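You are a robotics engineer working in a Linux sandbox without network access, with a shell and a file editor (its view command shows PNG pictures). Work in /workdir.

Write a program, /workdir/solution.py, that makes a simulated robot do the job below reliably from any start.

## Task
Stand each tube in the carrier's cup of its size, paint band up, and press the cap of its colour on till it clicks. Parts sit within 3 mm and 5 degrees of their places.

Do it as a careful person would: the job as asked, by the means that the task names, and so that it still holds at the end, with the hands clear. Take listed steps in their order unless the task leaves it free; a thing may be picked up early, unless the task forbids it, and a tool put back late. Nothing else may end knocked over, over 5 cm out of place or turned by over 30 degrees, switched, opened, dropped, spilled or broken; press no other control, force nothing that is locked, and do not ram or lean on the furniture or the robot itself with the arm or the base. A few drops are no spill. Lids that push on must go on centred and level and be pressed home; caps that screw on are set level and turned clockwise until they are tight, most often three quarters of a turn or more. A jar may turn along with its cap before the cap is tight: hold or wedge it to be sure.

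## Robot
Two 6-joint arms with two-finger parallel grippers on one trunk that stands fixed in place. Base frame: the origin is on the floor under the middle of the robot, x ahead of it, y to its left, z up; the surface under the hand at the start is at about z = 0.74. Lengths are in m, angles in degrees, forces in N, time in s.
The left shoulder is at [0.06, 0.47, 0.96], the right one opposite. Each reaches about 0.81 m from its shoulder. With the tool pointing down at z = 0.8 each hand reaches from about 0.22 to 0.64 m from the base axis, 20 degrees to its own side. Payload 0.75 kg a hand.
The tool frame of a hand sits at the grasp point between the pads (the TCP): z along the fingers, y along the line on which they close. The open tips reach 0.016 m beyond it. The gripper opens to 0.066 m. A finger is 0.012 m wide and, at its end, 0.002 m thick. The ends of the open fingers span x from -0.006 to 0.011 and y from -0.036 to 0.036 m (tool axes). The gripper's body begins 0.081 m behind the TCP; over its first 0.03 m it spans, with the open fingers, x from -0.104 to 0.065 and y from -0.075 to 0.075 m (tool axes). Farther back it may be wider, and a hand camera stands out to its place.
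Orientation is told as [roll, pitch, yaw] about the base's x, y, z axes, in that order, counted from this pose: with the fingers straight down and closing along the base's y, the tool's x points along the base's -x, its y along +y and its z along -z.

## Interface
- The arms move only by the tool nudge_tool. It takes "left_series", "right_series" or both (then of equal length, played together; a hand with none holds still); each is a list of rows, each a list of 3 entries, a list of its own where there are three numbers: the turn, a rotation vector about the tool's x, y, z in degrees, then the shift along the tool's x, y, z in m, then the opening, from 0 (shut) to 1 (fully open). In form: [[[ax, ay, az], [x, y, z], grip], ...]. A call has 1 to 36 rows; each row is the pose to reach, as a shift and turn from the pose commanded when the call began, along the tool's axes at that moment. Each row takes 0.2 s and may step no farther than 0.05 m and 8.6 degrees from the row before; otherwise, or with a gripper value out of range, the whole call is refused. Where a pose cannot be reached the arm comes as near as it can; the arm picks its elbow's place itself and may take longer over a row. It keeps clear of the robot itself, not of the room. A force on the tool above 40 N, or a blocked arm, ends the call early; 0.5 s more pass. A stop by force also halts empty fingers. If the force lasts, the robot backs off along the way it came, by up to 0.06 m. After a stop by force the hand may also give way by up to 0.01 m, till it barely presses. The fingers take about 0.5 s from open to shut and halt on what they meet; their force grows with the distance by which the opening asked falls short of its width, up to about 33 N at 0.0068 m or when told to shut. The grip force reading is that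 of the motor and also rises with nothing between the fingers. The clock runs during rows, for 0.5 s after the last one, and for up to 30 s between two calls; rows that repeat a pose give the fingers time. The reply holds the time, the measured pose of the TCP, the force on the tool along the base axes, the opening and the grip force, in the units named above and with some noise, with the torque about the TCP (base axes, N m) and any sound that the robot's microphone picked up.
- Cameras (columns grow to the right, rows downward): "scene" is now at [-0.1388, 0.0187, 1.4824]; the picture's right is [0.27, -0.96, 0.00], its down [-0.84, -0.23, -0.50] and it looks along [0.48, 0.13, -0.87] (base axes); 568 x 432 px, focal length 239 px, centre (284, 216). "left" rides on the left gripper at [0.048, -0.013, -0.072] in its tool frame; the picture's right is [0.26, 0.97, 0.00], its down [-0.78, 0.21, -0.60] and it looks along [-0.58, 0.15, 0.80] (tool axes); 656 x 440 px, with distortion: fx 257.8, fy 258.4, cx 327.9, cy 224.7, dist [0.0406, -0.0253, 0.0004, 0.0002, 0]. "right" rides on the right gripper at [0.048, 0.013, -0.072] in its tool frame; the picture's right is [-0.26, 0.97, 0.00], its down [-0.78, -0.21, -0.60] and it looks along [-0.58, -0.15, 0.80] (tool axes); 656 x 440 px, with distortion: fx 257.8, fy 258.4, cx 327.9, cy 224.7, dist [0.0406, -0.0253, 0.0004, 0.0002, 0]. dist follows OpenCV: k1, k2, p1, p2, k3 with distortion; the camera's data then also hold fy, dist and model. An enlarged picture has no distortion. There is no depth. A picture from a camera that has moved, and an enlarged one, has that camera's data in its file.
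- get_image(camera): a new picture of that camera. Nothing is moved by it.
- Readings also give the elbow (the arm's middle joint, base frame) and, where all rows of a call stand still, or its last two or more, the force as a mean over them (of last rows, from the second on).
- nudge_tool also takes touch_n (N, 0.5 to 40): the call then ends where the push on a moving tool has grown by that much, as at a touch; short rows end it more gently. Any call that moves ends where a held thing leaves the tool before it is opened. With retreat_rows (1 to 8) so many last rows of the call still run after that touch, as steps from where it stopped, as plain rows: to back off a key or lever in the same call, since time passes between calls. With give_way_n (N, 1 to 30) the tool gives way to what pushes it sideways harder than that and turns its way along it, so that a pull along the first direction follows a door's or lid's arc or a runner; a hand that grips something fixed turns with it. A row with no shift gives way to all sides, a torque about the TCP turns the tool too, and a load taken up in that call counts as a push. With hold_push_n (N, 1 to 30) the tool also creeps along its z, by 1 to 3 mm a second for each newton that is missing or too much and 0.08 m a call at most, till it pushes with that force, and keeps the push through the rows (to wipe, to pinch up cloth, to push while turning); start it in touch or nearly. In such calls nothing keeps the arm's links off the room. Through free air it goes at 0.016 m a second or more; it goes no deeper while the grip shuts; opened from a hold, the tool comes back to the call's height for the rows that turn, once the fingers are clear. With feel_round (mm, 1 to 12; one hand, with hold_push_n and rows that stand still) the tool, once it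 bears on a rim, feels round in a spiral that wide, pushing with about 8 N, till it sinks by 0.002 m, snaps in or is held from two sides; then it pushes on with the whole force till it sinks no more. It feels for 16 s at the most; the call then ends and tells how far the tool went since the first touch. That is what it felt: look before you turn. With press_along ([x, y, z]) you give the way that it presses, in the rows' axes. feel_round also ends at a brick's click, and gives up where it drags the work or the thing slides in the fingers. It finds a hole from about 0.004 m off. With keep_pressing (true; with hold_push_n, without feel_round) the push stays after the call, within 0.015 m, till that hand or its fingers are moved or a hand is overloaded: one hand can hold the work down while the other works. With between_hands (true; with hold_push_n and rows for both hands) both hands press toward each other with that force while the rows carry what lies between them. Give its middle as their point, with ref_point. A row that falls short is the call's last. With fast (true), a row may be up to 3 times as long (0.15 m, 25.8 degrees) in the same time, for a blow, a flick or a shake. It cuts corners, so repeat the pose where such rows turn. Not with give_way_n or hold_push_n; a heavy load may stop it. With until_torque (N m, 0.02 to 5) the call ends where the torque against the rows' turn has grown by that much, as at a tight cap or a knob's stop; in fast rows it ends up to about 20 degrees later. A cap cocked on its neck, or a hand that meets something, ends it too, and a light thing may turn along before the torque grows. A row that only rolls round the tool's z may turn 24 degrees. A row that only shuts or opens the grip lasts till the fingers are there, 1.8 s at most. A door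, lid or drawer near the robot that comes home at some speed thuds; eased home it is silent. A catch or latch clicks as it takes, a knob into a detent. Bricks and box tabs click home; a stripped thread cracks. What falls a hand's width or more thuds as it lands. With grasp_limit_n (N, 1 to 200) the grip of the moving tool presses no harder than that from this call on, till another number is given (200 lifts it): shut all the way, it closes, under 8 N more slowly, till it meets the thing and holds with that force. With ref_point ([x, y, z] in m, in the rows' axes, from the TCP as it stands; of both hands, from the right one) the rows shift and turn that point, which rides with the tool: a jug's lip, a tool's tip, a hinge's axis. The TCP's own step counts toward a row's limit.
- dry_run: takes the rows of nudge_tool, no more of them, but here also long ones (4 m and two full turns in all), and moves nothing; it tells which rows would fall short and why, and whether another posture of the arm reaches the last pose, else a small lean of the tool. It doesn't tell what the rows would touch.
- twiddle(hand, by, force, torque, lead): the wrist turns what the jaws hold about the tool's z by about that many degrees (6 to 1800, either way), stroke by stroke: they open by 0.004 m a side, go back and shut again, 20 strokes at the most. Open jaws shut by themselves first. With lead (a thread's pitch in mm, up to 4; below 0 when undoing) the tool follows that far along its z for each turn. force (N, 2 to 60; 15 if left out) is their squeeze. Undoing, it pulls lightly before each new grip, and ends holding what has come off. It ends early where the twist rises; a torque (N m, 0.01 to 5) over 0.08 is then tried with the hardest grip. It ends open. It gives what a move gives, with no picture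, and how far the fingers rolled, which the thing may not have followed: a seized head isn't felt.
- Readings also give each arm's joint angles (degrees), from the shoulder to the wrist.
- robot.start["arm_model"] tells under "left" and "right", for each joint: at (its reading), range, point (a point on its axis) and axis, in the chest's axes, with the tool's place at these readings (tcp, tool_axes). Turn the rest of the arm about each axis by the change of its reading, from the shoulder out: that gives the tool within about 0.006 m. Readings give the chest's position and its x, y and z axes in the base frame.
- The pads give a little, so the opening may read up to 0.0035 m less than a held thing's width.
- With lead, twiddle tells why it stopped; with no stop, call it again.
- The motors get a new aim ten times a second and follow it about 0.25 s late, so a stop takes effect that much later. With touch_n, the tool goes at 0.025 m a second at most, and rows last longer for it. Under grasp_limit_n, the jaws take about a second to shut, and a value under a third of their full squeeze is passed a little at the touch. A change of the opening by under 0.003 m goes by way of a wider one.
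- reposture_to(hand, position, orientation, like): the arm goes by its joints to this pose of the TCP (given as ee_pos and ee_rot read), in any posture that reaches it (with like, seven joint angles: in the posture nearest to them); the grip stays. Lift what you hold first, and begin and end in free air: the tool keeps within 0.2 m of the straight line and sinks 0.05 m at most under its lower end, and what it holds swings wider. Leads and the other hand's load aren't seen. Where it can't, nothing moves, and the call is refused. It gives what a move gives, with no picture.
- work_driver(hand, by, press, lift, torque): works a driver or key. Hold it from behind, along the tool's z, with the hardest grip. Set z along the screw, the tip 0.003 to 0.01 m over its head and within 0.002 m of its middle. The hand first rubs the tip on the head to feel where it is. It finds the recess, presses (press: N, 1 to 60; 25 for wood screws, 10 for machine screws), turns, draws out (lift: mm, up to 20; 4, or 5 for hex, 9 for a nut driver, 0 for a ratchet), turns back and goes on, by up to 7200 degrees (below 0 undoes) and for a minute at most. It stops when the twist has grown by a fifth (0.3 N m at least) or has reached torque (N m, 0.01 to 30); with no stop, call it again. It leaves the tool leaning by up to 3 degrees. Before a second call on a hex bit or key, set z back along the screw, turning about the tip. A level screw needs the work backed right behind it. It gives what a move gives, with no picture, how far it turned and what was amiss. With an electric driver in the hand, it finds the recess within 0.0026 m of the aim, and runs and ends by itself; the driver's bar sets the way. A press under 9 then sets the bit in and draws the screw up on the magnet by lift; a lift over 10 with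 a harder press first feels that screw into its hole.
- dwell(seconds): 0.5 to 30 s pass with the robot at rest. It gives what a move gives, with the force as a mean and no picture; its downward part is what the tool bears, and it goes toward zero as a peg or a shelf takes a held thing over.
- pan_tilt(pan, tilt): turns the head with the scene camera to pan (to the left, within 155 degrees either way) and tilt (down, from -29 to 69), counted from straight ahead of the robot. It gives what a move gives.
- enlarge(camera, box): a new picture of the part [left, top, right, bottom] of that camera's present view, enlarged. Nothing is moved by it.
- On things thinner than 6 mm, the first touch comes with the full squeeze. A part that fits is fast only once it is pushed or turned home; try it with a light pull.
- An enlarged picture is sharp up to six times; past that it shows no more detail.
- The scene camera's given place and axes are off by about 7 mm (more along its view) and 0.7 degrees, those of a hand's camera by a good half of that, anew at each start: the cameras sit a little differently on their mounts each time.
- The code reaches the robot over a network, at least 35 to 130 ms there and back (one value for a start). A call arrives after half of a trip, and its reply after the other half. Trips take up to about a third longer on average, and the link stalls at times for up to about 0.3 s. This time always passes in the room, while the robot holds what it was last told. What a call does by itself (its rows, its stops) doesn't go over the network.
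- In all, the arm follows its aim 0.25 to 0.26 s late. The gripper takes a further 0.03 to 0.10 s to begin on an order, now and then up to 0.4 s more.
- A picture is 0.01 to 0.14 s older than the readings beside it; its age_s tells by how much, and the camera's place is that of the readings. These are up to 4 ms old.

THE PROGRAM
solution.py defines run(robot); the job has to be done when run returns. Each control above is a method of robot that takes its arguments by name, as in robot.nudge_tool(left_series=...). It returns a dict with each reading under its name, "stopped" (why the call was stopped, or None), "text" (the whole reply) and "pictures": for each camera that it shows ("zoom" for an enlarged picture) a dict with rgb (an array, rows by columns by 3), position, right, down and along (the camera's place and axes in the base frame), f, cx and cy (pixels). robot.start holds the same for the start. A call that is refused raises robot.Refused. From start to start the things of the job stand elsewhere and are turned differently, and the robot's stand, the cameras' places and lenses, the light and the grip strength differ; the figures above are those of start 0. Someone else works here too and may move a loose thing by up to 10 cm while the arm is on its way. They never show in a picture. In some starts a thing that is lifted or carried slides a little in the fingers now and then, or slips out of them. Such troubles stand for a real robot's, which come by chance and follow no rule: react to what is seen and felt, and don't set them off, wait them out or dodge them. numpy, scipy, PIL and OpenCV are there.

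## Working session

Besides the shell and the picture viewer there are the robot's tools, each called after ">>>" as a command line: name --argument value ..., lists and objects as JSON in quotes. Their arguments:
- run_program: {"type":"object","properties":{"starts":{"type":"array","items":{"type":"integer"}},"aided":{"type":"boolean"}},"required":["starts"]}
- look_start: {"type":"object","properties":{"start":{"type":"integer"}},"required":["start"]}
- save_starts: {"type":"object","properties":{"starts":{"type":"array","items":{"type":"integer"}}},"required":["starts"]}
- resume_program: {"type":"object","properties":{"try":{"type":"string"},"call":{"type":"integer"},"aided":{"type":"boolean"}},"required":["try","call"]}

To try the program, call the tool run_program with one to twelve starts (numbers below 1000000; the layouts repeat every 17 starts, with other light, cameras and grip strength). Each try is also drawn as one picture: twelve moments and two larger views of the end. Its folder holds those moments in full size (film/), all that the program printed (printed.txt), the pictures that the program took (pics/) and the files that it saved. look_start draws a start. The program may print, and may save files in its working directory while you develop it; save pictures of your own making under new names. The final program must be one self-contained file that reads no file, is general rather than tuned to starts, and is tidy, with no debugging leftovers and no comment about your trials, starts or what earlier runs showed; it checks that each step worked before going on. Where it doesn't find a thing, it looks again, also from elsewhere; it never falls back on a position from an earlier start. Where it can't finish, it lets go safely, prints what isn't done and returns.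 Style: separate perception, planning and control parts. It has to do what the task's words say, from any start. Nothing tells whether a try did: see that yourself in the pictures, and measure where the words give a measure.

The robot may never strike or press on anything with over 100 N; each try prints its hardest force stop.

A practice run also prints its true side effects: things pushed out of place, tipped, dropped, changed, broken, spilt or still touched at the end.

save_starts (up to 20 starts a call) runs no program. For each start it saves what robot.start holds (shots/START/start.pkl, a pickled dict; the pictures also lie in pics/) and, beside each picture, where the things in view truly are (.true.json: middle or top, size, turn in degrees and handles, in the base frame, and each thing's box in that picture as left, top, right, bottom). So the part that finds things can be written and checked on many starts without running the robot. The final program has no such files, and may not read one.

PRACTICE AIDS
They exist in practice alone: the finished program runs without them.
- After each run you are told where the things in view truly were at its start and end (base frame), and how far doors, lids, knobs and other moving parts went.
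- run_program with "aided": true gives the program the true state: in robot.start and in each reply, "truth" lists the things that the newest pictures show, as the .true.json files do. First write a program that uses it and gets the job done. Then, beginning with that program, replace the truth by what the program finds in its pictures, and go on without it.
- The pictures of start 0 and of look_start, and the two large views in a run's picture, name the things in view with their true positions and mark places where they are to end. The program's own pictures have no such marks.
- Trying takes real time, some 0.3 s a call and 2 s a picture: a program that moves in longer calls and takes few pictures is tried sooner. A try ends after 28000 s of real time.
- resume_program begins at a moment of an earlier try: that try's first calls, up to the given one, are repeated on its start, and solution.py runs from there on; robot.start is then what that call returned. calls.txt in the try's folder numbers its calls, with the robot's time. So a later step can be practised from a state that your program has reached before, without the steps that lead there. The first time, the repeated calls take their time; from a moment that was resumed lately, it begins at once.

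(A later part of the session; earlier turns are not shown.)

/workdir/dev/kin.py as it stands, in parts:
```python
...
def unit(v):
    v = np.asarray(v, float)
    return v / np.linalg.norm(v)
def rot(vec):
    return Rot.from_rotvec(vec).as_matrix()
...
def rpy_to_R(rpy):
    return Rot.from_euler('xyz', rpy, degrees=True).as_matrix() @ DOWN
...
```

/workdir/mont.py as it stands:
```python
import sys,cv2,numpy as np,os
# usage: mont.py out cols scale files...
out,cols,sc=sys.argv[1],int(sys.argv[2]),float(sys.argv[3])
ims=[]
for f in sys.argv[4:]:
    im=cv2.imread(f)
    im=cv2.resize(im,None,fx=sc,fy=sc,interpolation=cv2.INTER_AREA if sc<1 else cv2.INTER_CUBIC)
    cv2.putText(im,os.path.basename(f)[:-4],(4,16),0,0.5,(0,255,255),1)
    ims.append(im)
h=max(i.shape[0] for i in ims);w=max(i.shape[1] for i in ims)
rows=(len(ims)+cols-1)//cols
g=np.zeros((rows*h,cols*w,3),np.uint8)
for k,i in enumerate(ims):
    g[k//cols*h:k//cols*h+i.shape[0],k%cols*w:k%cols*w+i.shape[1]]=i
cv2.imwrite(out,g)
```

>>> run_program --starts '[0,17]' --aided true

```text
start 0: the program ran to its end; ended at 91 s after 86 calls; force stops 0; side effects: none; picture: runs/003_start0/film.png
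truly, at the start (base frame, m): tube carrier middle [0.391, 0.06, 0.763], turned -93.0 degrees; yellow banded tube middle [0.34, 0.392, 0.766], turned -90.0 degrees; red banded tube middle [0.34, 0.264, 0.77], turned -90.0 degrees; blue banded tube middle [0.34, 0.456, 0.773], turned -90.0 degrees; green banded tube middle [0.34, 0.328, 0.777], turned -90.0 degrees; end cap middle [0.335, -0.129, 0.75], turned 92.0 degrees; end cap middle [0.383, -0.328, 0.75], turned 136.0 degrees; end cap middle [0.283, -0.054, 0.75], turned -11.0 degrees; end cap middle [0.533, -0.067, 0.75], turned 142.0 degrees
truly, at the end (base frame, m): tube carrier middle [0.391, 0.06, 0.763], turned -93.0 degrees; yellow banded tube middle [0.34, 0.392, 0.766], turned -90.0 degrees; red banded tube middle [0.34, 0.264, 0.77], turned -90.0 degrees; blue banded tube middle [0.34, 0.456, 0.773], turned -90.0 degrees; green banded tube middle [0.34, 0.328, 0.777], turned -90.0 degrees; end cap middle [0.335, -0.129, 0.75], turned 92.0 degrees; end cap middle [0.383, -0.328, 0.75], turned 136.0 degrees; end cap middle [0.283, -0.054, 0.75], turned -11.0 degrees; end cap middle [0.533, -0.067, 0.75], turned 142.0 degrees
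 w 0.0659 0.0 q [43.3, 20.2, 0.0, 111.4, -61.6, -1.2, 60.3]
71 [ 0.    -0.003  0.   ] left [0.4465, 0.0979, 0.8906] [0.3, -49.0, -45.1] F [-1.9, 2.8, 1.6] w 0.0659 0.0 q [43.6, 20.5, 0.0, 110.9, -62.4, -0.8, 61.4]
72 [0.    0.003 0.   ] left [0.4464, 0.0974, 0.8908] [0.3, -49.1, -45.1] F [-1.2, 0.2, 1.5] w 0.0659 0.1 q [43.7, 20.5, 0.0, 110.9, -62.8, -0.9, 61.7]
73 [0.    0.003 0.   ] left [0.4458, 0.097, 0.8905] [0.1, -49.1, -45.2] F [1.3, -2.6, -1.1] w 0.0659 0.0 q [43.7, 20.5, 0.0, 111.0, -62.9, -1.2, 61.9]
74 [0.    0.003 0.   ] left [0.4444, 0.0984, 0.8884] [0.1, -48.9, -45.3] F [0.7, -1.4, -1.4] w 0.0659 0.1 q [43.5, 20.5, 0.0, 111.4, -62.9, -1.5, 61.6]
75 [0.    0.    0.003] left [0.4438, 0.0997, 0.8868] [0.3, -48.6, -45.6] F [1.9, -2.8, -1.8] w 0.0659 0.1 q [43.5, 20.5, 0.0, 111.6, -63.4, -1.5, 61.9]
76 [0.    0.    0.003] left [0.4439, 0.0999, 0.888] [0.4, -48.7, -45.8] F [2.5, -3.8, -1.7] w 0.0659 0.1 q [43.4, 20.4, 0.0, 111.6, -64.9, -1.5, 63.4]
77 [0.    0.    0.003] left [0.4439, 0.1, 0.8911] [0.3, -48.9, -45.6] F [2.4, -3.2, -2.9] w 0.0659 0.1 q [43.4, 20.0, 0.0, 111.6, -69.8, -1.4, 68.3]
78 [ 0.     0.    -0.003] left [0.4437, 0.1003, 0.891] [0.3, -48.8, -45.6] F [2.5, -2.2, -1.3] w 0.0659 0.0 q [43.4, 20.0, 0.0, 111.7, -73.4, -1.4, 71.9]
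79 [ 0.     0.    -0.003] left [0.4443, 0.1006, 0.891] [0.4, -48.9, -45.7] F [0.1, -1.0, 0.0] w 0.0659 0.0 q [43.3, 20.0, 0.0, 111.7, -73.8, -1.5, 72.2]
80 [ 0.     0.    -0.003] left [0.4449, 0.1009, 0.8914] [0.0, -49.0, -45.3] F [-0.9, 0.1, 0.2] w 0.0659 0.1 q [43.2, 20.0, 0.0, 111.7, -72.5, -1.7, 71.1]
81 [ 0.     0.    -0.003] left [0.4448, 0.1009, 0.8891] [0.0, -48.8, -45.4] F [-2.4, 0.4, 1.8] w 0.0659 0.1 q [43.2, 20.2, 0.0, 111.6, -69.3, -1.7, 67.8]
82 [ 0.     0.    -0.003] left [0.4464, 0.1008, 0.8878] [0.4, -49.1, -45.9] F [-0.9, -0.1, 0.3] w 0.0659 0.0 q [43.0, 20.6, 0.0, 111.6, -55.6, -2.1, 53.7]
83 [ 0.     0.    -0.003] left [0.4466, 0.1011, 0.8848] [0.2, -48.9, -45.5] F [-0.4, 0.0, 1.8] w 0.0659 0.0 q [43.0, 20.9, 0.0, 111.6, -51.1, -2.2, 49.4]
84 [0.    0.    0.003] left [0.4467, 0.1012, 0.8846] [0.0, -48.9, -45.2] F [-0.2, -0.6, 2.0] w 0.0659 0.1 q [43.0, 21.0, 0.0, 111.6, -50.2, -2.2, 48.6]
85 [0.    0.    0.003] left [0.4464, 0.1018, 0.8836] [0.2, -48.7, -45.5] F [1.2, -2.1, -1.5] w 0.0659 0.0 q [43.0, 21.0, 0.0, 111.6, -52.2, -2.0, 50.5]
86 [0.    0.    0.003] left [0.4461, 0.1026, 0.8831] [0.2, -48.4, -45.3] F [1.7, -1.4, -2.9] w 0.0659 0.1 q [43.0, 21.0, 0.0, 111.7, -56.9, -1.8, 55.3]

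start 17: the program ran to its end; ended at 90 s after 86 calls; force stops 0; side effects: none; picture: runs/003_start17/film.png
truly, at the start (base frame, m): tube carrier middle [0.391, 0.06, 0.763], turned -93.0 degrees; yellow banded tube middle [0.34, 0.392, 0.766], turned -90.0 degrees; red banded tube middle [0.34, 0.264, 0.77], turned -90.0 degrees; blue banded tube middle [0.34, 0.456, 0.773], turned -90.0 degrees; green banded tube middle [0.34, 0.328, 0.777], turned -90.0 degrees; end cap middle [0.335, -0.129, 0.75], turned 92.0 degrees; end cap middle [0.383, -0.328, 0.75], turned 136.0 degrees; end cap middle [0.283, -0.054, 0.75], turned -11.0 degrees; end cap middle [0.533, -0.067, 0.75], turned 142.0 degrees
truly, at the end (base frame, m): tube carrier middle [0.391, 0.06, 0.763], turned -93.0 degrees; yellow banded tube middle [0.34, 0.392, 0.766], turned -90.0 degrees; red banded tube middle [0.34, 0.264, 0.77], turned -90.0 degrees; blue banded tube middle [0.34, 0.456, 0.773], turned -90.0 degrees; green banded tube middle [0.34, 0.328, 0.777], turned -90.0 degrees; end cap middle [0.335, -0.129, 0.75], turned 92.0 degrees; end cap middle [0.383, -0.328, 0.75], turned 136.0 degrees; end cap middle [0.283, -0.054, 0.75], turned -11.0 degrees; end cap middle [0.533, -0.067, 0.75], turned 142.0 degrees
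.5, 2.5, 0.8] w 0.066 0.0 q [43.3, 20.7, 0.0, 111.0, -66.1, -1.1, 65.1]
71 [ 0.    -0.003  0.   ] left [0.4473, 0.0974, 0.8877] [0.2, -48.8, -44.8] F [-2.2, 2.0, 1.6] w 0.066 0.0 q [43.6, 21.0, 0.0, 110.6, -66.3, -0.8, 65.4]
72 [0.    0.003 0.   ] left [0.4474, 0.0972, 0.8878] [0.4, -48.8, -45.1] F [0.3, -0.1, 0.0] w 0.066 0.1 q [43.6, 21.0, 0.0, 110.6, -66.9, -0.9, 65.9]
73 [0.    0.003 0.   ] left [0.4462, 0.0973, 0.8871] [0.2, -48.7, -45.2] F [2.0, -2.2, -1.2] w 0.066 0.1 q [43.6, 21.0, 0.0, 110.8, -67.2, -1.1, 66.1]
74 [0.    0.003 0.   ] left [0.4452, 0.0979, 0.8861] [0.1, -48.6, -45.3] F [1.3, -2.6, -1.2] w 0.066 0.1 q [43.5, 21.0, 0.0, 111.0, -67.5, -1.4, 66.3]
75 [0.    0.    0.003] left [0.4447, 0.0986, 0.885] [0.1, -48.4, -45.4] F [2.7, -3.9, -2.5] w 0.066 0.0 q [43.5, 21.0, 0.0, 111.2, -69.5, -1.4, 68.2]
76 [0.    0.    0.003] left [0.4442, 0.0999, 0.8869] [0.1, -48.5, -45.4] F [1.3, -2.1, -2.4] w 0.066 0.1 q [43.4, 20.5, 0.0, 111.4, -72.9, -1.4, 71.6]
77 [0.    0.    0.003] left [0.4442, 0.0998, 0.889] [0.1, -48.6, -45.4] F [2.8, -2.7, -2.4] w 0.066 0.0 q [43.4, 20.3, 0.0, 111.5, -76.8, -1.4, 75.5]
78 [ 0.     0.    -0.003] left [0.4441, 0.1, 0.889] [0.2, -48.6, -45.6] F [1.8, -2.5, -1.0] w 0.066 0.0 q [43.4, 20.3, 0.0, 111.5, -78.1, -1.4, 76.7]
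79 [ 0.     0.    -0.003] left [0.4441, 0.1001, 0.8889] [0.2, -48.6, -45.5] F [-0.5, 0.1, -0.4] w 0.066 0.1 q [43.4, 20.2, 0.0, 111.5, -79.9, -1.4, 78.5]
80 [ 0.     0.    -0.003] left [0.4442, 0.1001, 0.8889] [0.0, -48.6, -45.2] F [0.1, -0.2, 0.7] w 0.066 0.1 q [43.4, 20.2, 0.0, 111.5, -79.8, -1.4, 78.5]
81 [ 0.     0.    -0.003] left [0.4443, 0.1001, 0.889] [-0.3, -48.6, -44.9] F [-1.9, 1.3, 1.0] w 0.066 0.1 q [43.4, 20.2, 0.0, 111.5, -78.3, -1.4, 77.3]
82 [ 0.     0.    -0.003] left [0.4442, 0.1001, 0.8859] [-0.1, -48.4, -45.2] F [-1.0, 1.2, 1.5] w 0.066 0.0 q [43.4, 20.6, 0.0, 111.4, -74.4, -1.5, 73.2]
83 [ 0.     0.    -0.003] left [0.4441, 0.0996, 0.8829] [-0.1, -48.3, -45.4] F [-1.7, 0.8, 1.0] w 0.066 0.0 q [43.3, 21.1, 0.0, 111.4, -68.1, -1.8, 66.6]
84 [0.    0.    0.003] left [0.4445, 0.1003, 0.8824] [0.0, -48.2, -45.2] F [0.7, -0.5, 0.0] w 0.066 0.0 q [43.3, 21.1, 0.0, 111.4, -67.0, -1.5, 65.7]
85 [0.    0.    0.003] left [0.4444, 0.1003, 0.8823] [0.2, -48.1, -45.6] F [-0.3, -0.1, -0.4] w 0.066 0.0 q [43.3, 21.1, 0.0, 111.4, -69.0, -1.5, 67.5]
86 [0.    0.    0.003] left [0.4444, 0.1004, 0.8823] [-0.2, -48.1, -45.1] F [-0.2, 0.1, -0.3] w 0.066 0.0 q [43.3, 21.1, 0.0, 111.4, -71.3, -1.5, 70.1]
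```

```bash
cd /workdir; head -60 runs/003_start0/printed.txt | cut -c1-200; python3 mont.py v/a.png 4 0.7 $(ls runs/003_start0/pics/*_left.png | tail -n +2 | head -16)
```

```text
cmd [0.3612 0.075  0.9269] [  0.   0. -50.]
5  left [0.3581, 0.0805, 0.9179] [0.0, 1.7, -49.6] F [-3.2, 3.8, -0.7] w 0.0659 0.0 q [52.5, 30.8, 0.0, 72.7, 0.1, 78.2, 2.9]
6  left [0.359, 0.0795, 0.9176] [0.0, 1.5, -49.7] F [-2.7, 4.2, -0.5] w 0.0659 0.0 q [52.5, 30.9, 0.0, 72.4, 0.1, 78.2, 2.8]
cmd [0.3264 0.1165 0.9065] [  0. -20. -50.]
8  left [0.3269, 0.1198, 0.8944] [0.1, -18.0, -49.9] F [3.4, -2.6, -1.0] w 0.0659 0.0 q [53.2, 12.4, 0.0, 108.9, -1.8, 40.8, 4.5]
9  left [0.3265, 0.1201, 0.8942] [0.1, -18.0, -49.9] F [2.5, -3.0, -0.5] w 0.0659 0.2 q [53.2, 12.3, 0.0, 109.1, -1.8, 40.7, 4.5]
cmd [0.2981 0.1502 0.8688] [  0. -40. -50.]
11  left [0.2976, 0.1528, 0.8595] [-0.1, -38.9, -50.0] F [1.8, -2.0, -1.5] w 0.0659 0.1 q [54.5, 5.5, 0.0, 136.8, 67.6, -3.0, -64.1]
12  left [0.2975, 0.1531, 0.8595] [-0.2, -38.8, -49.9] F [2.5, -2.5, -0.9] w 0.0659 0.0 q [54.5, 5.5, 0.0, 136.9, 69.1, -3.0, -65.4]
no ik [0.39841167 0.03062048 0.927455  ]
cmd [0.3612 0.075  0.9269] [  0.   0. -50.]
14  left [0.3555, 0.0769, 0.918] [-0.1, 1.1, -50.5] F [-3.4, 4.2, -1.3] w 0.0659 0.0 q [53.0, 30.6, 0.0, 73.0, 0.2, 77.5, 2.4]
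15  left [0.356, 0.0767, 0.9177] [0.0, 1.4, -50.5] F [-3.6, 4.1, -1.0] w 0.0659 0.0 q [53.0, 30.9, 0.0, 72.5, 0.1, 78.0, 2.4]
cmd [0.3778 0.0906 0.9269] [  0.   0. -90.]
17  left [0.3744, 0.0917, 0.9177] [-0.9, 1.1, -89.7] F [-1.0, 1.0, 1.0] w 0.0659 0.0 q [50.3, 30.9, 0.0, 72.4, 0.0, 78.2, -39.5]
18  left [0.3754, 0.0908, 0.9175] [-0.7, 0.9, -89.8] F [1.2, -1.8, 0.8] w 0.0659 0.0 q [50.3, 30.9, 0.0, 72.5, -0.1, 77.7, -39.5]
cmd [0.3586 0.0523 0.9269] [  0.   0. -10.]
20  left [0.3583, 0.0577, 0.9168] [1.1, 1.2, -9.8] F [-2.9, 5.3, -0.5] w 0.0659 0.0 q [54.1, 34.7, 0.0, 66.1, 0.1, 80.8, 44.2]
21  left [0.3583, 0.0574, 0.9169] [1.0, 1.2, -9.8] F [-3.9, 5.1, -1.6] w 0.0659 0.2 q [54.1, 34.7, 0.0, 66.1, 0.1, 80.8, 44.2]
cmd [0.3711 0.0333 0.9269] [ 0.  0. 30.]
23  left [0.3717, 0.0383, 0.9168] [1.6, 0.2, 30.0] F [-3.9, 5.7, -2.1] w 0.0659 0.2 q [54.1, 40.4, 0.0, 55.9, 0.1, 85.2, 84.1]
24  left [0.3717, 0.038, 0.917] [1.6, 0.2, 30.0] F [-3.9, 5.7, -1.0] w 0.0659 0.0 q [54.2, 40.5, 0.0, 55.8, 0.1, 85.3, 84.2]
cmd [0.3612 0.075  0.9269] [  0.   0. -50.]
26  left [0.3575, 0.0752, 0.9091] [0.1, 2.2, -49.9] F [2.8, -4.4, -0.4] w 0.0659 0.1 q [53.0, 32.4, 0.0, 71.7, 0.0, 78.2, 3.0]
27  left [0.3573, 0.0757, 0.9094] [0.1, 2.3, -50.1] F [2.6, -3.8, 0.2] w 0.0659 0.0 q [53.0, 32.3, 0.0, 71.7, 0.0, 78.3, 2.8]
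cmd [0.3778 0.1448 0.9065] [  0. -20. -90.]
29  left [0.3744, 0.1455, 0.8932] [-1.4, -18.7, -89.6] F [2.7, -3.0, -1.2] w 0.0659 0.0 q [39.3, 17.9, 0.0, 100.9, 19.5, 51.7, -61.5]
30  left [0.3741, 0.1456, 0.8929] [-1.4, -18.8, -89.6] F [2.6, -3.9, -1.3] w 0.0659 0.1 q [39.3, 17.9, 0.0, 101.1, 19.6, 51.6, -61.6]
cmd [0.3052 0.0617 0.9065] [  0. -20. -10.]
32  left [0.3046, 0.0688, 0.898] [1.0, -19.0, -10.1] F [-1.2, 3.3, 0.1] w 0.0659 0.0 q [65.4, 21.0, 0.0, 95.0, -19.7, 55.4, 65.6]
33  left [0.3044, 0.0683, 0.898] [1.1, -19.2, -10.1] F [-1.3, 3.7, 0.0] w 0.0659 0.1 q [65.6, 21.1, 0.0, 95.0, -19.9, 55.4, 65.8]
cmd [0.3358 0.0906 1.0118] [  0.   0. -50.]
35  left [0.3325, 0.0921, 1.0016] [0.4, 1.3, -50.1] F [-3.0, 4.6, -1.7] w 0.0659 0.0 q [54.3, 22.8, 0.0, 69.6, -0.3, 89.0, 4.2]
36  left [0.3324, 0.092, 1.0018] [0.3, 1.3, -50.1] F [-2.8, 3.9, -1.9] w 0.0659 0.1 q [54.3, 22.8, 0.0, 69.5, -0.2, 89.1, 4.2]
cmd [0.3725 0.068  0.8891] [  0.   0. -50.]
38  left [0.3697, 0.0686, 0.8847] [0.2, 0.7, -50.1] F [-0.2, -1.5, 1.7] w 0.0659 0.0 q [52.4, 35.3, 0.0, 71.3, -0.2, 74.1, 2.4]
39  left [0.3699, 0.0685, 0.884] [0.2, 0.7, -50.1] F [0.3, -0.2, 1.9] w 0.0659 0.1 q [52.4, 35.4, 0.0, 71.4, -0.2, 74.0, 2.4]
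no ik [0.41602312 0.01126281 0.91047815]
cmd [0.3643 0.0471 0.9175] [   0.   20. -130.]
41  left [0.3628, 0.052, 0.9066] [-1.4, 20.0, -129.8] F [-2.7, 6.7, 0.5] w 0.0659 0.0 q [61.0, 42.2, 0.0, 57.0, -18.1, 89.7, -67.1]
42  left [0.3632, 0.0515, 0.9079] [-1.3, 20.0, -129.8] F [-3.3, 6.3, -0.1] w 0.0659 0.1 q [61.0, 42.3, 0.0, 56.7, -18.1, 89.8, -67.2]
cmd [0.4177 0.0729 0.9175] [ 0. 20. 50.]
44  left [0.4138, 0.074, 0.8969] [2.3, 19.4, 50.2] F [2.7, -3.0, -0.9] w 0.0659 0.0 q [41.0, 40.5, 0.0, 61.8, 19.8, 80.2, 87.0]
45  left [0.4131, 0.0738, 0.8974] [2.5, 19.7, 50.5] F [3.4, -2.9, -1.1] w 0.0659 0.0 q [41.0, 40.5, 0.0, 61.8, 20.1, 80.4, 87.1]
cmd [0.3612 0.075  0.9269] [  0.   0. -50.]
47  left [0.3617, 0.0779, 0.9093] [0.0, 2.2, -49.4] F [3.7, -5.5, -0.1] w 0.0659 0.0 q [52.4, 32.4, 0.0, 71.5, 0.1, 78.3, 2.9]
48  left [0.3616, 0.078, 0.9094] [0.0, 2.2, -49.4] F [2.9, -4.2, 0.1] w 0.0659 0.1 q [52.4, 32.4, 0.0, 71.6, 0.1, 78.3, 2.9]
50  left [0.446, 0.0997, 0.8834] [0.2, -48.3, -45.2] F [2.4, -3.8, -1.5] w 0.0659 0.2 q [43.4, 21.2, 0.0, 111.1, -66.1, -1.3, 64.9]
51 [0.003 0.    0.   ] left [0.4473, 0.1013, 0.8834] [0.4, -48.3, -45.5] F [1.7, -1.0, -1.5] w 0.0659 0.1 q [43.0, 21.1, 0.0, 111.2, -69.5, -1.6, 67.8]
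52 [0.003 0.    0.   ] left [0.4491, 0.1033, 0.8839] [0.2, -48.3, -45.3] F [-1.8, 0.3, 0.4] w 0.0659 0.0 q [42.6, 21.1, 0.0, 111.2, -74.0, -1.9, 72.1]
53 [0.003 0.    0.   ] left [0.4507, 0.1025, 0.8856] [0.1, -48.6, -45.1] F [-1.7, 1.7, 1.8] w 0.0659 0.1 q [42.6, 21.1, 0.0, 110.8, -73.7, -1.9, 72.1]
54 [-0.003  0.     0.   ] left [0.4512, 0.1028, 0.8858] [0.1, -48.7, -44.9] F [1.4, -0.3, -1.0] w 0.0659 0.0 q [42.6, 21.1, 0.0, 110.8, -71.7, -1.7, 70.1]
55 [-0.003  0.     0.   ] left [0.4514, 0.1033, 0.8857] [0.0, -48.6, -44.6] F [3.0, -2.1, -2.2] w 0.0659 0.2 q [42.6, 21.1, 0.0, 110.9, -69.6, -1.6, 68.2]
56 [-0.003  0.     0.   ] left [0.4498, 0.1039, 0.8837] [0.1, -48.3, -44.6] F [2.2, -3.1, -2.2] w 0.0659 0.2 q [42.7, 21.1, 0.0, 111.2, -65.2, -1.4, 63.9]
57 [-0.003  0.     0.   ] left [0.4472, 0.1045, 0.8844] [0.0, -48.3, -44.4] F [2.9, -1.7, -2.9] w 0.0659 0.0 q [42.9, 20.7, 0.0, 111.6, -62.4, -1.3, 61.3]
58 [-0.003  0.     0.   ] left [0.4439, 0.1038, 0.8842] [0.0, -48.2, -44.5] F [3.3, -2.3, -2.8] w 0.0659 0.0 q [43.3, 20.5, 0.0, 112.0, -57.9, -1.1, 57.0]
59 [-0.003  0.     0.   ] left [0.4417, 0.1044, 0.8842] [-0.1, -48.0, -44.5] F [3.7, -2.7, -2.5] w 0.0659 0.0 q [43.4, 20.2, 0.0, 112.4, -54.2, -1.1, 53.4]
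60 [0.003 0.    0.   ] left [0.4419, 0.1044, 0.8845] [0.2, -48.1, -44.8] F [1.9, -2.6, -1.7] w 0.0659 0.1 q [43.4, 20.2, 0.0, 112.4, -50.5, -1.1, 49.6]
61 [0.003 0.    0.   ] left [0.442, 0.1044, 0.8847] [0.2, -48.2, -44.7] F [0.7, -0.2, -0.2] w 0.0659 0.2 q [43.4, 20.2, 0.0, 112.4, -47.7, -1.1, 46.8]
62 [0.003 0.    0.   ] left [0.4418, 0.1029, 0.8857] [0.5, -48.5, -45.7] F [-1.7, 1.2, 0.6] w 0.0659 0.0 q [43.4, 20.2, 0.0, 112.4, -48.8, -1.6, 47.2]
```

View /workdir/v/a.png

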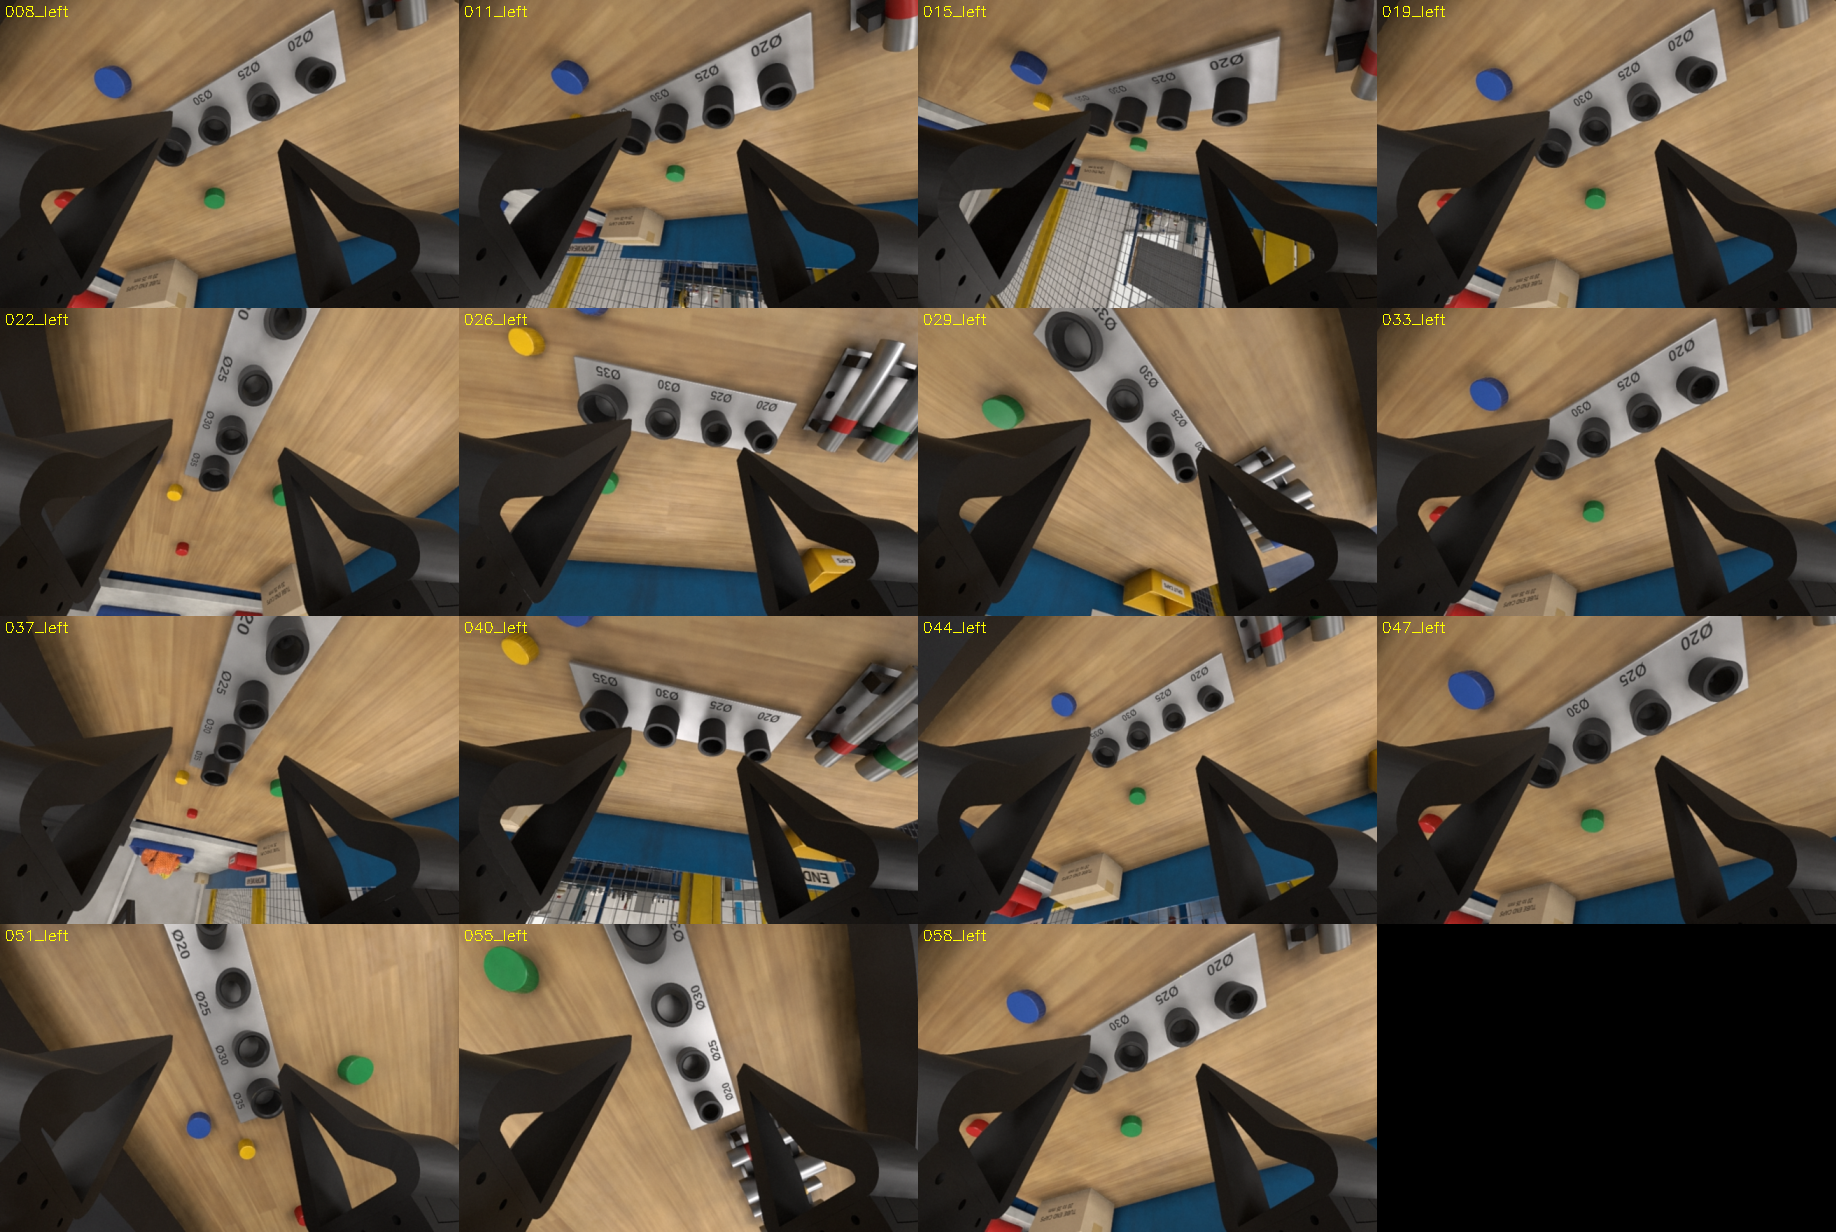

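```bash
cd /workdir/dev; cat > vis0.py <<'E'
import numpy as np, cv2, json, copy
from kin import *
class View:
    def __init__(self, pic):
        self.rgb = np.asarray(pic['rgb']).astype(np.float32)
        self.pos = np.array(pic['position'], float)
        U,_,Vt = np.linalg.svd(np.array([pic['right'], pic['down'], pic['along']], float).T)
        self.R = U@Vt
        self.f = np.array([pic['f'], pic.get('fy', pic['f'])]); self.c = np.array([pic['cx'], pic['cy']])
        self.dist = np.array(pic.get('dist', np.zeros(5)), float)
    def moved(self, d):
        v = copy.copy(self); v.pos = self.pos + d[:3]; v.R = rot(d[3:6]) @ self.R
        return v
    def project(self, P):
        c = (np.asarray(P) - self.pos) @ self.R
        z = np.maximum(c[..., 2], 1e-4)
        x, y = c[..., 0]/z, c[..., 1]/z
        if self.dist.any():
            k1,k2,p1,p2,k3 = self.dist
            r2 = np.minimum(x*x+y*y, 2.6); g = 1+r2*(k1+r2*(k2+r2*k3))
            x, y = x*g+2*p1*x*y+p2*(r2+2*x*x), y*g+p1*(r2+2*y*y)+2*p2*x*y
        return np.stack([x, y], -1)*self.f + self.c - 0.5
    def ray(self, uv):
        n = (np.asarray(uv, float)+0.5-self.c)/self.f
        d = np.concatenate([n, np.ones(n.shape[:-1]+(1,))], -1) @ self.R.T
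        return d/np.linalg.norm(d, axis=-1, keepdims=True)
    def on_plane(self, uv, z):
        d = self.ray(uv)
        return self.pos + d*((z-self.pos[2])/d[..., 2])[..., None]
def load(path):
    p = json.load(open(path+'.json')); p['rgb'] = cv2.imread(path+'.png')[:,:,::-1]
    return View(p)
def basis(axis, toward):
    a = toward - axis*(toward@axis); a = a/np.linalg.norm(a)
    return a, np.cross(axis, a)
def arc(c, a, b, r, t):
    return c + r*(np.cos(t)[:,None]*a + np.sin(t)[:,None]*b)
def draw(view, pts, name, sc=2, extra=None):
    im = cv2.resize(view.rgb[:,:,::-1].astype(np.uint8), None, fx=sc, fy=sc, interpolation=cv2.INTER_CUBIC)
    for uv,col in ([(view.project(pts),(0,0,255))] if pts is not None else [])+(extra or []):
        for u in uv:
            if np.all(np.abs(u)<1e4): cv2.circle(im, tuple(int(x) for x in ((u+0.5)*sc-0.5)*16), 16, col, -1, cv2.LINE_AA, 4)
    if name: cv2.imwrite(name, im)
    return im
E
python3 - <<'E'
import sys; sys.path.insert(0,'/workdir/dev')
from vis0 import *
v=load('/workdir/runs/002_start0/pics/002_zoom')
C=np.array([0.391,0.06,0]); Rz=rot([0,0,np.radians(-93)])
for n,uv,z in [('c20',(124.5,118),0.786),('c25',(226,144),.786),('c30',(338,173),.786),('c35',(460,203),.786),('p1',(84,103),.748),('p2',(43,201),.748),('p3',(497,317),.748),('p4',(522,214),.748)]:
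    print(n, np.round((v.on_plane(uv,z)-C)@Rz,4))
E
```

```text
c20 [-0.0997  0.0025  0.786 ]
c25 [-0.0348  0.003   0.786 ]
c30 [0.0352 0.0033 0.786 ]
c35 [0.1092 0.0047 0.786 ]
p1 [-0.1379  0.0348  0.748 ]
p2 [-0.1369 -0.0472  0.748 ]
p3 [ 0.1491 -0.0413  0.748 ]
p4 [0.1498 0.0376 0.748 ]
```

```bash
cd /workdir/dev; cat > fit0.py <<'E'
from vis0 import *
from scipy.optimize import least_squares
def chans(v):
    if not hasattr(v,'ch'):
        im=v.rgb; s=im.sum(2)+30
        v.ch={'dark':-np.sqrt(s/765), 'grey':-(im[...,0]-im[...,2])/s*3}
        v.ch={k:cv2.GaussianBlur(x.astype(np.float32),(0,0),0.6) for k,x in v.ch.items()}
    return v.ch
def cyl_outline(cam, b, t, r, n=14):
    """outline of a cylinder: points, inside points"""
    ax=unit(t-b); a,c=basis(ax,cam-b); d=(cam-b)@a
    ph=np.arccos(min(r/d,1)); P=[];T=[];I=[]
    s=np.linspace(0.1,0.9,n//2)[:,None]
    for sg in(1,-1):
        P.append(b+s*(t-b)+r*(np.cos(ph)*a+sg*np.sin(ph)*c)); T.append(np.tile(ax,(len(s),1))); I.append(b+s*(t-b))
    for e,out in((b,-ax),(t,ax)):
        tt=np.linspace(ph,2*np.pi-ph,n) if (cam-e)@out>0 else np.linspace(-ph,ph,n)
        P.append(arc(e,a,c,r,tt)); T.append(arc(0,a,c,1,tt+np.pi/2)); I.append(np.tile((b+t)/2,(n,1)))
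    return np.vstack(P),np.vstack(T),np.vstack(I)
def seg(a,b,inside,n):
    s=np.linspace(0.04,0.96,n)[:,None]
    return a+s*(b-a),np.tile(unit(b-a),(n,1)),np.tile(inside,(n,1))
def find(v,P,T,I,chan,R,thr=0.02):
    u=v.project(P); t=v.project(P+T*1e-4)-u; t/=np.linalg.norm(t,axis=1,keepdims=True)
    n=np.stack([t[:,1],-t[:,0]],1); n*=np.sign(np.sum(n*(u-v.project(I)),1))[:,None]
    s=np.arange(-R-1,R+1.01,0.5)
    prof=0
    for o in(-1,0,1):
        m=(u[:,None]+s[None,:,None]*n[:,None]+o*t[:,None]).astype(np.float32)
        prof=prof+cv2.remap(chans(v)[chan],m[...,0],m[...,1],cv2.INTER_CUBIC,borderMode=cv2.BORDER_REPLICATE)/3
    g=prof[:,:-2]-prof[:,2:]; s=s[1:-1]
    k=np.argmax((g*np.exp(-0.5*(s/R/1.2)**2))[:,1:-1],1)+1; i=np.arange(len(k))
    a,b,c=g[i,k-1],g[i,k],g[i,k+1]
    off=s[k]+0.5*np.clip(0.5*(a-c)/np.minimum(a-2*b+c,-1e-9),-1,1)
    H,W=v.rgb.shape[:2]
    ok=(b>thr)&(u[:,0]>1)&(u[:,0]<W-2)&(u[:,1]>1)&(u[:,1]<H-2)
    if hasattr(v,'hide'):
        ui=np.clip(u.astype(int),0,[W-1,H-1]); ok&=~v.hide[ui[:,1],ui[:,0]]
    return u+off[:,None]*n,n,ok
def fit(model,x0,sig,radii=(12,8,4,3,2)):
    """model(x)->list of (view,P,T,I,chan)"""
    x=np.array(x0,float); sig=np.array(sig,float)
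    for R in radii:
        obs=[find(*m,R) for m in model(x)]
        def res(z):
            return np.concatenate([np.sum((m[0].project(m[1])-e)*n,1)[ok] for m,(e,n,ok) in zip(model(x0+z*sig),obs)])
        z=(x-x0)/sig
        for it in range(4):
            r=res(z); J=np.array([(res(z+1e-3*e)-r)/1e-3 for e in np.eye(len(z))]).T
            c=max(R/5,0.4); w=1/(1+(r/c)**2)**2/c**2
            A=J.T@(J*w[:,None])+np.eye(len(z)); z=z-np.linalg.solve(A,J.T@(w*r)+z)
        x=x0+z*sig
    r=res(z)
    return x,r,obs,np.sqrt(np.diag(np.linalg.inv(A)))*sig
E
cat > t1.py <<'E'
from fit0 import *
import glob,pickle
np.set_printoptions(precision=4,suppress=True,linewidth=160)
C=np.array([0.391,0.06,0]); Rz=rot([0,0,np.radians(-93)])
def carrier(v,g):
    out=[]; zt=g[13]
    for i in range(4):
        b=C+Rz@np.array([g[i],g[4+i],zt]); t=b.copy(); t[2]=g[12]
        out.append((v,*cyl_outline(v.pos,b,t,g[8+i],24),'dark'))
    cs=[C+Rz@np.array([sx*0.145,sy*0.042,zt]) for sx,sy in((1,1),(-1,1),(-1,-1),(1,-1))]
    for k in range(4):
        a,b=cs[k].copy(),cs[(k+1)%4].copy(); m=C+[0,0,zt]
        if (v.pos-(a+b)/2)[:2]@((a+b)/2-m)[:2]>0: a[2]=b[2]=0.74
        out.append((v,*seg(a,b,m,40 if k%2==0 else 14),'grey'))
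    return out
g0=np.array([-0.105,-0.04,0.03,0.105,.009,.009,.009,.009,.0155,.018,.0205,.023,0.786,0.746])
vs=[load(f'/workdir/runs/002_start0/pics/002_zoom'),load('/workdir/runs/003_start17/pics/004_zoom'),load('/workdir/runs/003_start0/pics/004_zoom')]
for v in vs: chans(v)
def vm(v,d):
    # rotate about the camera, shift
    return v.moved(d)
ds=[]
for v in vs:
    x,r,obs,sd=fit(lambda x:carrier(v.moved(x),g0),np.zeros(6),[.007]*3+[.012]*3,(25,20,12,8,5))
    ds.append(x)
def model(x): return sum([carrier(v.moved(x[14+6*k:20+6*k]),x[:14]) for k,v in enumerate(vs)],[])
x,r,obs,sd=fit(model,np.concatenate([g0]+ds),[.003]*14+([.007]*3+[.012]*3)*3,(8,5,3,2,2))
print(x[:14],sd[:14],np.median(np.abs(r)),x[14:])
m=carrier(vs[0].moved(x[14:20]),x[:14])
draw(m[0][0],np.vstack([a[1] for a in m]),'../v/a.png',2)
E
python3 t1.py
```

```text
[-0.1056 -0.0403  0.0301  0.1055  0.0073  0.0073  0.0073  0.0073  0.0164  0.019   0.0215  0.024   0.7824  0.7451] [0.0001 0.0001 0.0001 0.0001 0.0001 0.0001 0.0001 0.0001 0.     0.     0.     0.     0.0002 0.0002] 0.06888600029453834 [-0.0015  0.003  -0.0044  0.006  -0.0062 -0.0045 -0.0044 -0.0013  0.0006  0.0069 -0.0081  0.0034  0.0001  0.0015 -0.0036  0.0061 -0.0071 -0.0031]
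```

View /workdir/v/a.png

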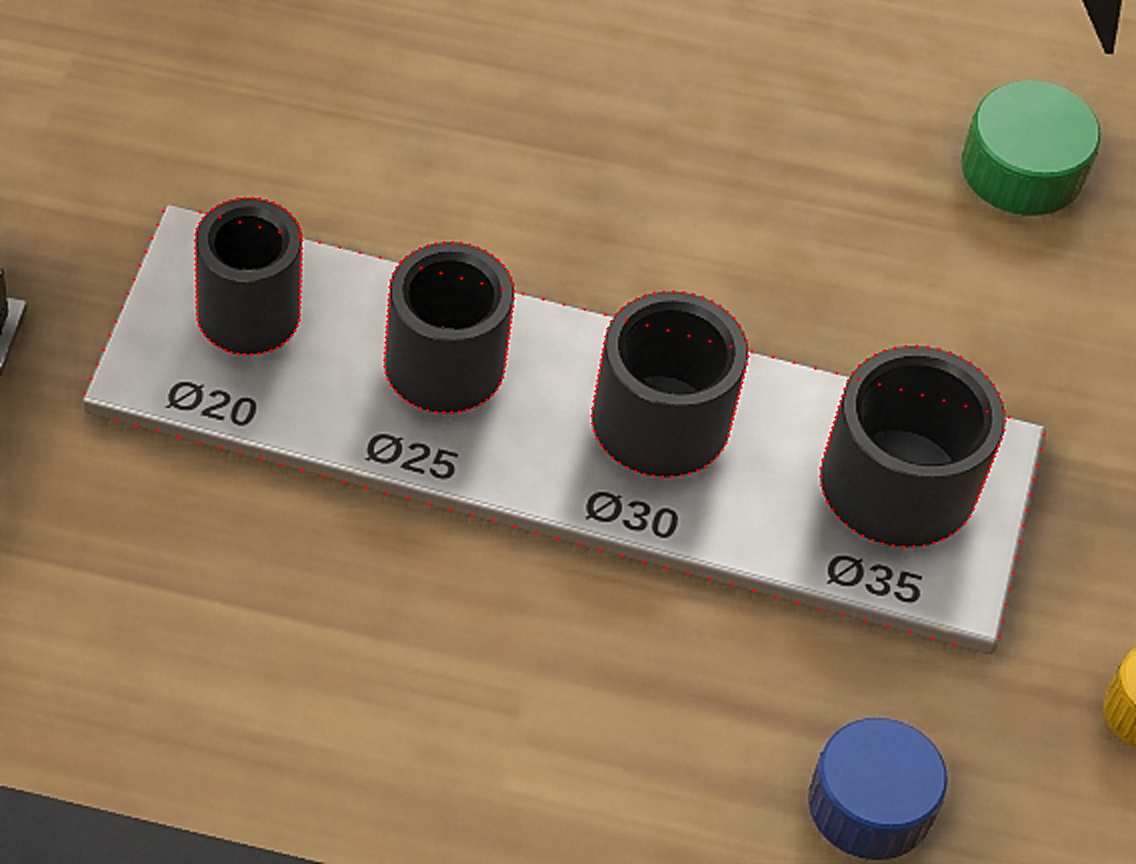

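```bash
cd /workdir/dev; cat > t2.py <<'E'
exec(open('t1.py').read().split('g0=np')[0])
import sys
g0=np.array([-0.105,-0.04,0.03,0.105,.004,.004,.004,.004,.0164,.019,.0215,.024,0.786,0.748])
allv=[];allx=[]
out={}
for run in ('003_start0','003_start17'):
    fs=sorted(glob.glob(f'/workdir/runs/{run}/pics/*_left.png'))[1:]
    vs=[load(f[:-4]) for f in fs]
    hide=cv2.dilate((np.percentile([v.rgb.sum(2) for v in vs],80,axis=0)<230).astype(np.uint8),np.ones((5,5)))>0
    log=[e for e in pickle.load(open(f'/workdir/runs/{run}/log.pkl','rb')) if e['tag']=='cal']
    ims=[];out[run]=[]
    for v,e in zip(vs,log):
        v.hide=hide; chans(v)
        best=None
        rng=np.random.default_rng(0)
        for tr in range(8):
            x0=rng.normal(size=6)*([.003]*3+[.03]*3)*(tr>0)
            x,r,obs,sd=fit(lambda x:carrier(v.moved(x),g0),x0,[.01]*3+[.05]*3,(16,12,8,5,3,2))
            sc=np.sum(np.abs(r)<0.5)
            if best is None or sc>best[0]: best=(sc,x,r,sd)
        sc,x,r,sd=best
        st=e['state']; p=np.array(st['left_ee_pos']); R=rpy_to_R(st['left_ee_rot'])
        vt=v.moved(x); dp=vt.pos+rot(x[3:])@(p-v.pos)-p
        print(sc,len(r),'dTCP mm',np.round(dp*1000,1),'rot(tool)',np.round(np.degrees(R.T@x[3:]),1),'q',st['left_joint angles'])
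        out[run].append((v.pos,v.R,vt.pos,vt.R,st))
        allv.append(v);allx.append(x)
        m=carrier(vt,g0); ims.append(draw(vt,np.vstack([a[1] for a in m]),None,1)[:280])
    cv2.imwrite(f'../v/{run}.png',np.vstack([np.hstack(ims[k:k+3]) for k in range(0,15,3)]))
pickle.dump(out,open('cal.pkl','wb'))
sel=[0,1,4,5,6,7,9,11,12,13]
vs=[allv[i] for i in sel]+[load(f'/workdir/runs/002_start0/pics/002_zoom')]; ds=[allx[i] for i in sel]+[np.array([-0.0015,0.003,-0.0044,0.006,-0.0062,-0.0045])]
def model(x): return sum([carrier(v.moved(x[14+6*k:20+6*k]),x[:14]) for k,v in enumerate(vs)],[])
x,r,obs,sd=fit(model,np.concatenate([g0]+ds),[.003]*14+([.007]*3+[.012]*3)*len(vs),(4,2))
print(x[:14],np.median(np.abs(r)))
E
time python3 t2.py
```

```text
229 349 dTCP mm [-11.9   0.7   6.9] rot(tool) [-0.4 -1.8 -3.4] q [52.5, 30.9, 0.0, 72.4, 0.1, 78.2, 2.8]
221 344 dTCP mm [-3.7  1.4  9.5] rot(tool) [ 1.8  0.8 -4.5] q [53.2, 12.3, 0.0, 109.1, -1.8, 40.7, 4.5]
210 344 dTCP mm [-12.9   2.3  -0. ] rot(tool) [-2.2 -1.8 -3.5] q [54.5, 5.5, 0.0, 136.9, 69.1, -3.0, -65.4]
222 352 dTCP mm [-11.9   0.7   6.9] rot(tool) [-0.4 -1.9 -3.4] q [53.0, 30.9, 0.0, 72.5, 0.1, 78.0, 2.4]
220 341 dTCP mm [-10.1   3.7   6.3] rot(tool) [-2.3 -1.6 -3.2] q [50.3, 30.9, 0.0, 72.5, -0.1, 77.7, -39.5]
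205 361 dTCP mm [-12.8  -1.8   7.5] rot(tool) [ 1.2 -1.4 -3.2] q [54.1, 34.7, 0.0, 66.1, 0.1, 80.8, 44.2]
228 365 dTCP mm [-13.6  -4.8   7.2] rot(tool) [ 2.3 -0.8 -3.1] q [54.2, 40.5, 0.0, 55.8, 0.1, 85.3, 84.2]
219 348 dTCP mm [-11.    0.8   7. ] rot(tool) [-0.2 -1.7 -3.4] q [53.0, 32.3, 0.0, 71.7, 0.0, 78.3, 2.8]
187 330 dTCP mm [-7.2  5.1  4.3] rot(tool) [-2.6 -1.4 -2.6] q [39.3, 17.9, 0.0, 101.1, 19.6, 51.6, -61.6]
177 339 dTCP mm [-8.7 -2.3  7.5] rot(tool) [ 1.1  1.6 -3.8] q [65.6, 21.1, 0.0, 95.0, -19.9, 55.4, 65.8]
260 387 dTCP mm [-14.7   1.6   6.6] rot(tool) [-0.3 -1.8 -3.2] q [54.3, 22.8, 0.0, 69.5, -0.2, 89.1, 4.2]
197 337 dTCP mm [-11.2   1.    6.5] rot(tool) [-0.5 -2.1 -3.4] q [52.4, 35.4, 0.0, 71.4, -0.2, 74.0, 2.4]
187 317 dTCP mm [-8.2  2.2  7.2] rot(tool) [-2.6 -0.1 -3.9] q [61.0, 42.3, 0.0, 56.7, -18.1, 89.8, -67.2]
222 327 dTCP mm [-8.7 -3.9 11.8] rot(tool) [ 2.9  0.1 -2.3] q [41.0, 40.5, 0.0, 61.8, 20.1, 80.4, 87.1]
225 346 dTCP mm [-12.1   0.7   7. ] rot(tool) [-0.5 -2.  -3.4] q [52.4, 32.4, 0.0, 71.6, 0.1, 78.3, 2.9]
229 354 dTCP mm [-4.2  1.5 -2.9] rot(tool) [-0.2 -1.6 -3.2] q [52.6, 30.9, 0.0, 72.5, 0.1, 78.2, 2.8]
239 352 dTCP mm [ 2.5 -0.9 -0.5] rot(tool) [ 0.9  0.3 -4.2] q [53.3, 12.1, 0.0, 109.4, -1.9, 40.2, 4.8]
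225 339 dTCP mm [-1.3 -0.5 -5.5] rot(tool) [-1.9 -1.9 -3.3] q [54.5, 5.5, 0.0, 137.0, 65.5, -3.2, -61.9]
235 371 dTCP mm [-4.6  1.7 -2.9] rot(tool) [-0.2 -1.7 -3.1] q [53.0, 31.0, 0.0, 72.3, 0.1, 78.1, 2.3]
202 311 dTCP mm [-5.5  0.1 -3.6] rot(tool) [-2.9 -1.7 -3. ] q [50.3, 31.0, 0.0, 72.4, -0.1, 77.9, -39.7]
240 346 dTCP mm [-3.1  1.7 -1.5] rot(tool) [ 1.   0.8 -3. ] q [54.1, 34.5, 0.0, 66.4, 0.0, 80.4, 43.9]
209 328 dTCP mm [-13.7   0.   -3.2] rot(tool) [ 2.  -1.3 -3. ] q [54.2, 40.3, 0.0, 56.1, 0.0, 85.1, 83.9]
230 363 dTCP mm [-4.7  2.  -3. ] rot(tool) [-0.2 -1.7 -3.2] q [53.0, 32.4, 0.0, 71.5, 0.0, 78.4, 3.0]
179 296 dTCP mm [-2.9 -1.3 -4.1] rot(tool) [-3.3 -1.6 -2.3] q [39.2, 18.1, 0.0, 100.8, 19.7, 51.9, -61.8]
198 321 dTCP mm [-1.   1.3 -0.8] rot(tool) [ 0.9  1.7 -3.5] q [65.4, 21.1, 0.0, 94.9, -19.5, 55.5, 65.1]
239 353 dTCP mm [-5.3  2.2 -2.9] rot(tool) [-0.  -1.5 -3. ] q [54.2, 22.8, 0.0, 69.2, 0.0, 89.4, 4.4]
186 335 dTCP mm [-6.1  1.5 -3.3] rot(tool) [-1.1 -2.5 -3.3] q [52.4, 35.4, 0.0, 71.2, 0.0, 74.1, 2.4]
198 288 dTCP mm [ 3.9 -1.2 -1.9] rot(tool) [-0.2 -2.2 -2.8] q [61.0, 42.6, 0.0, 56.2, -18.4, 90.2, -67.5]
185 304 dTCP mm [-11.8  -1.5   1.2] rot(tool) [ 2.5  0.3 -2.3] q [40.9, 40.8, 0.0, 61.3, 20.0, 80.8, 87.0]
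223 354 dTCP mm [-5.4  1.7 -3.1] rot(tool) [-0.5 -2.  -3.2] q [52.4, 32.4, 0.0, 71.6, 0.1, 78.1, 3.1]
[-0.1056 -0.0401  0.0304  0.1059  0.0058  0.0058  0.0059  0.0058  0.0163  0.0188  0.0213  0.0238  0.7847  0.7473] 0.12115324481112326
real	0m50.645s
user	0m50.912s
sys	0m0.269s
```

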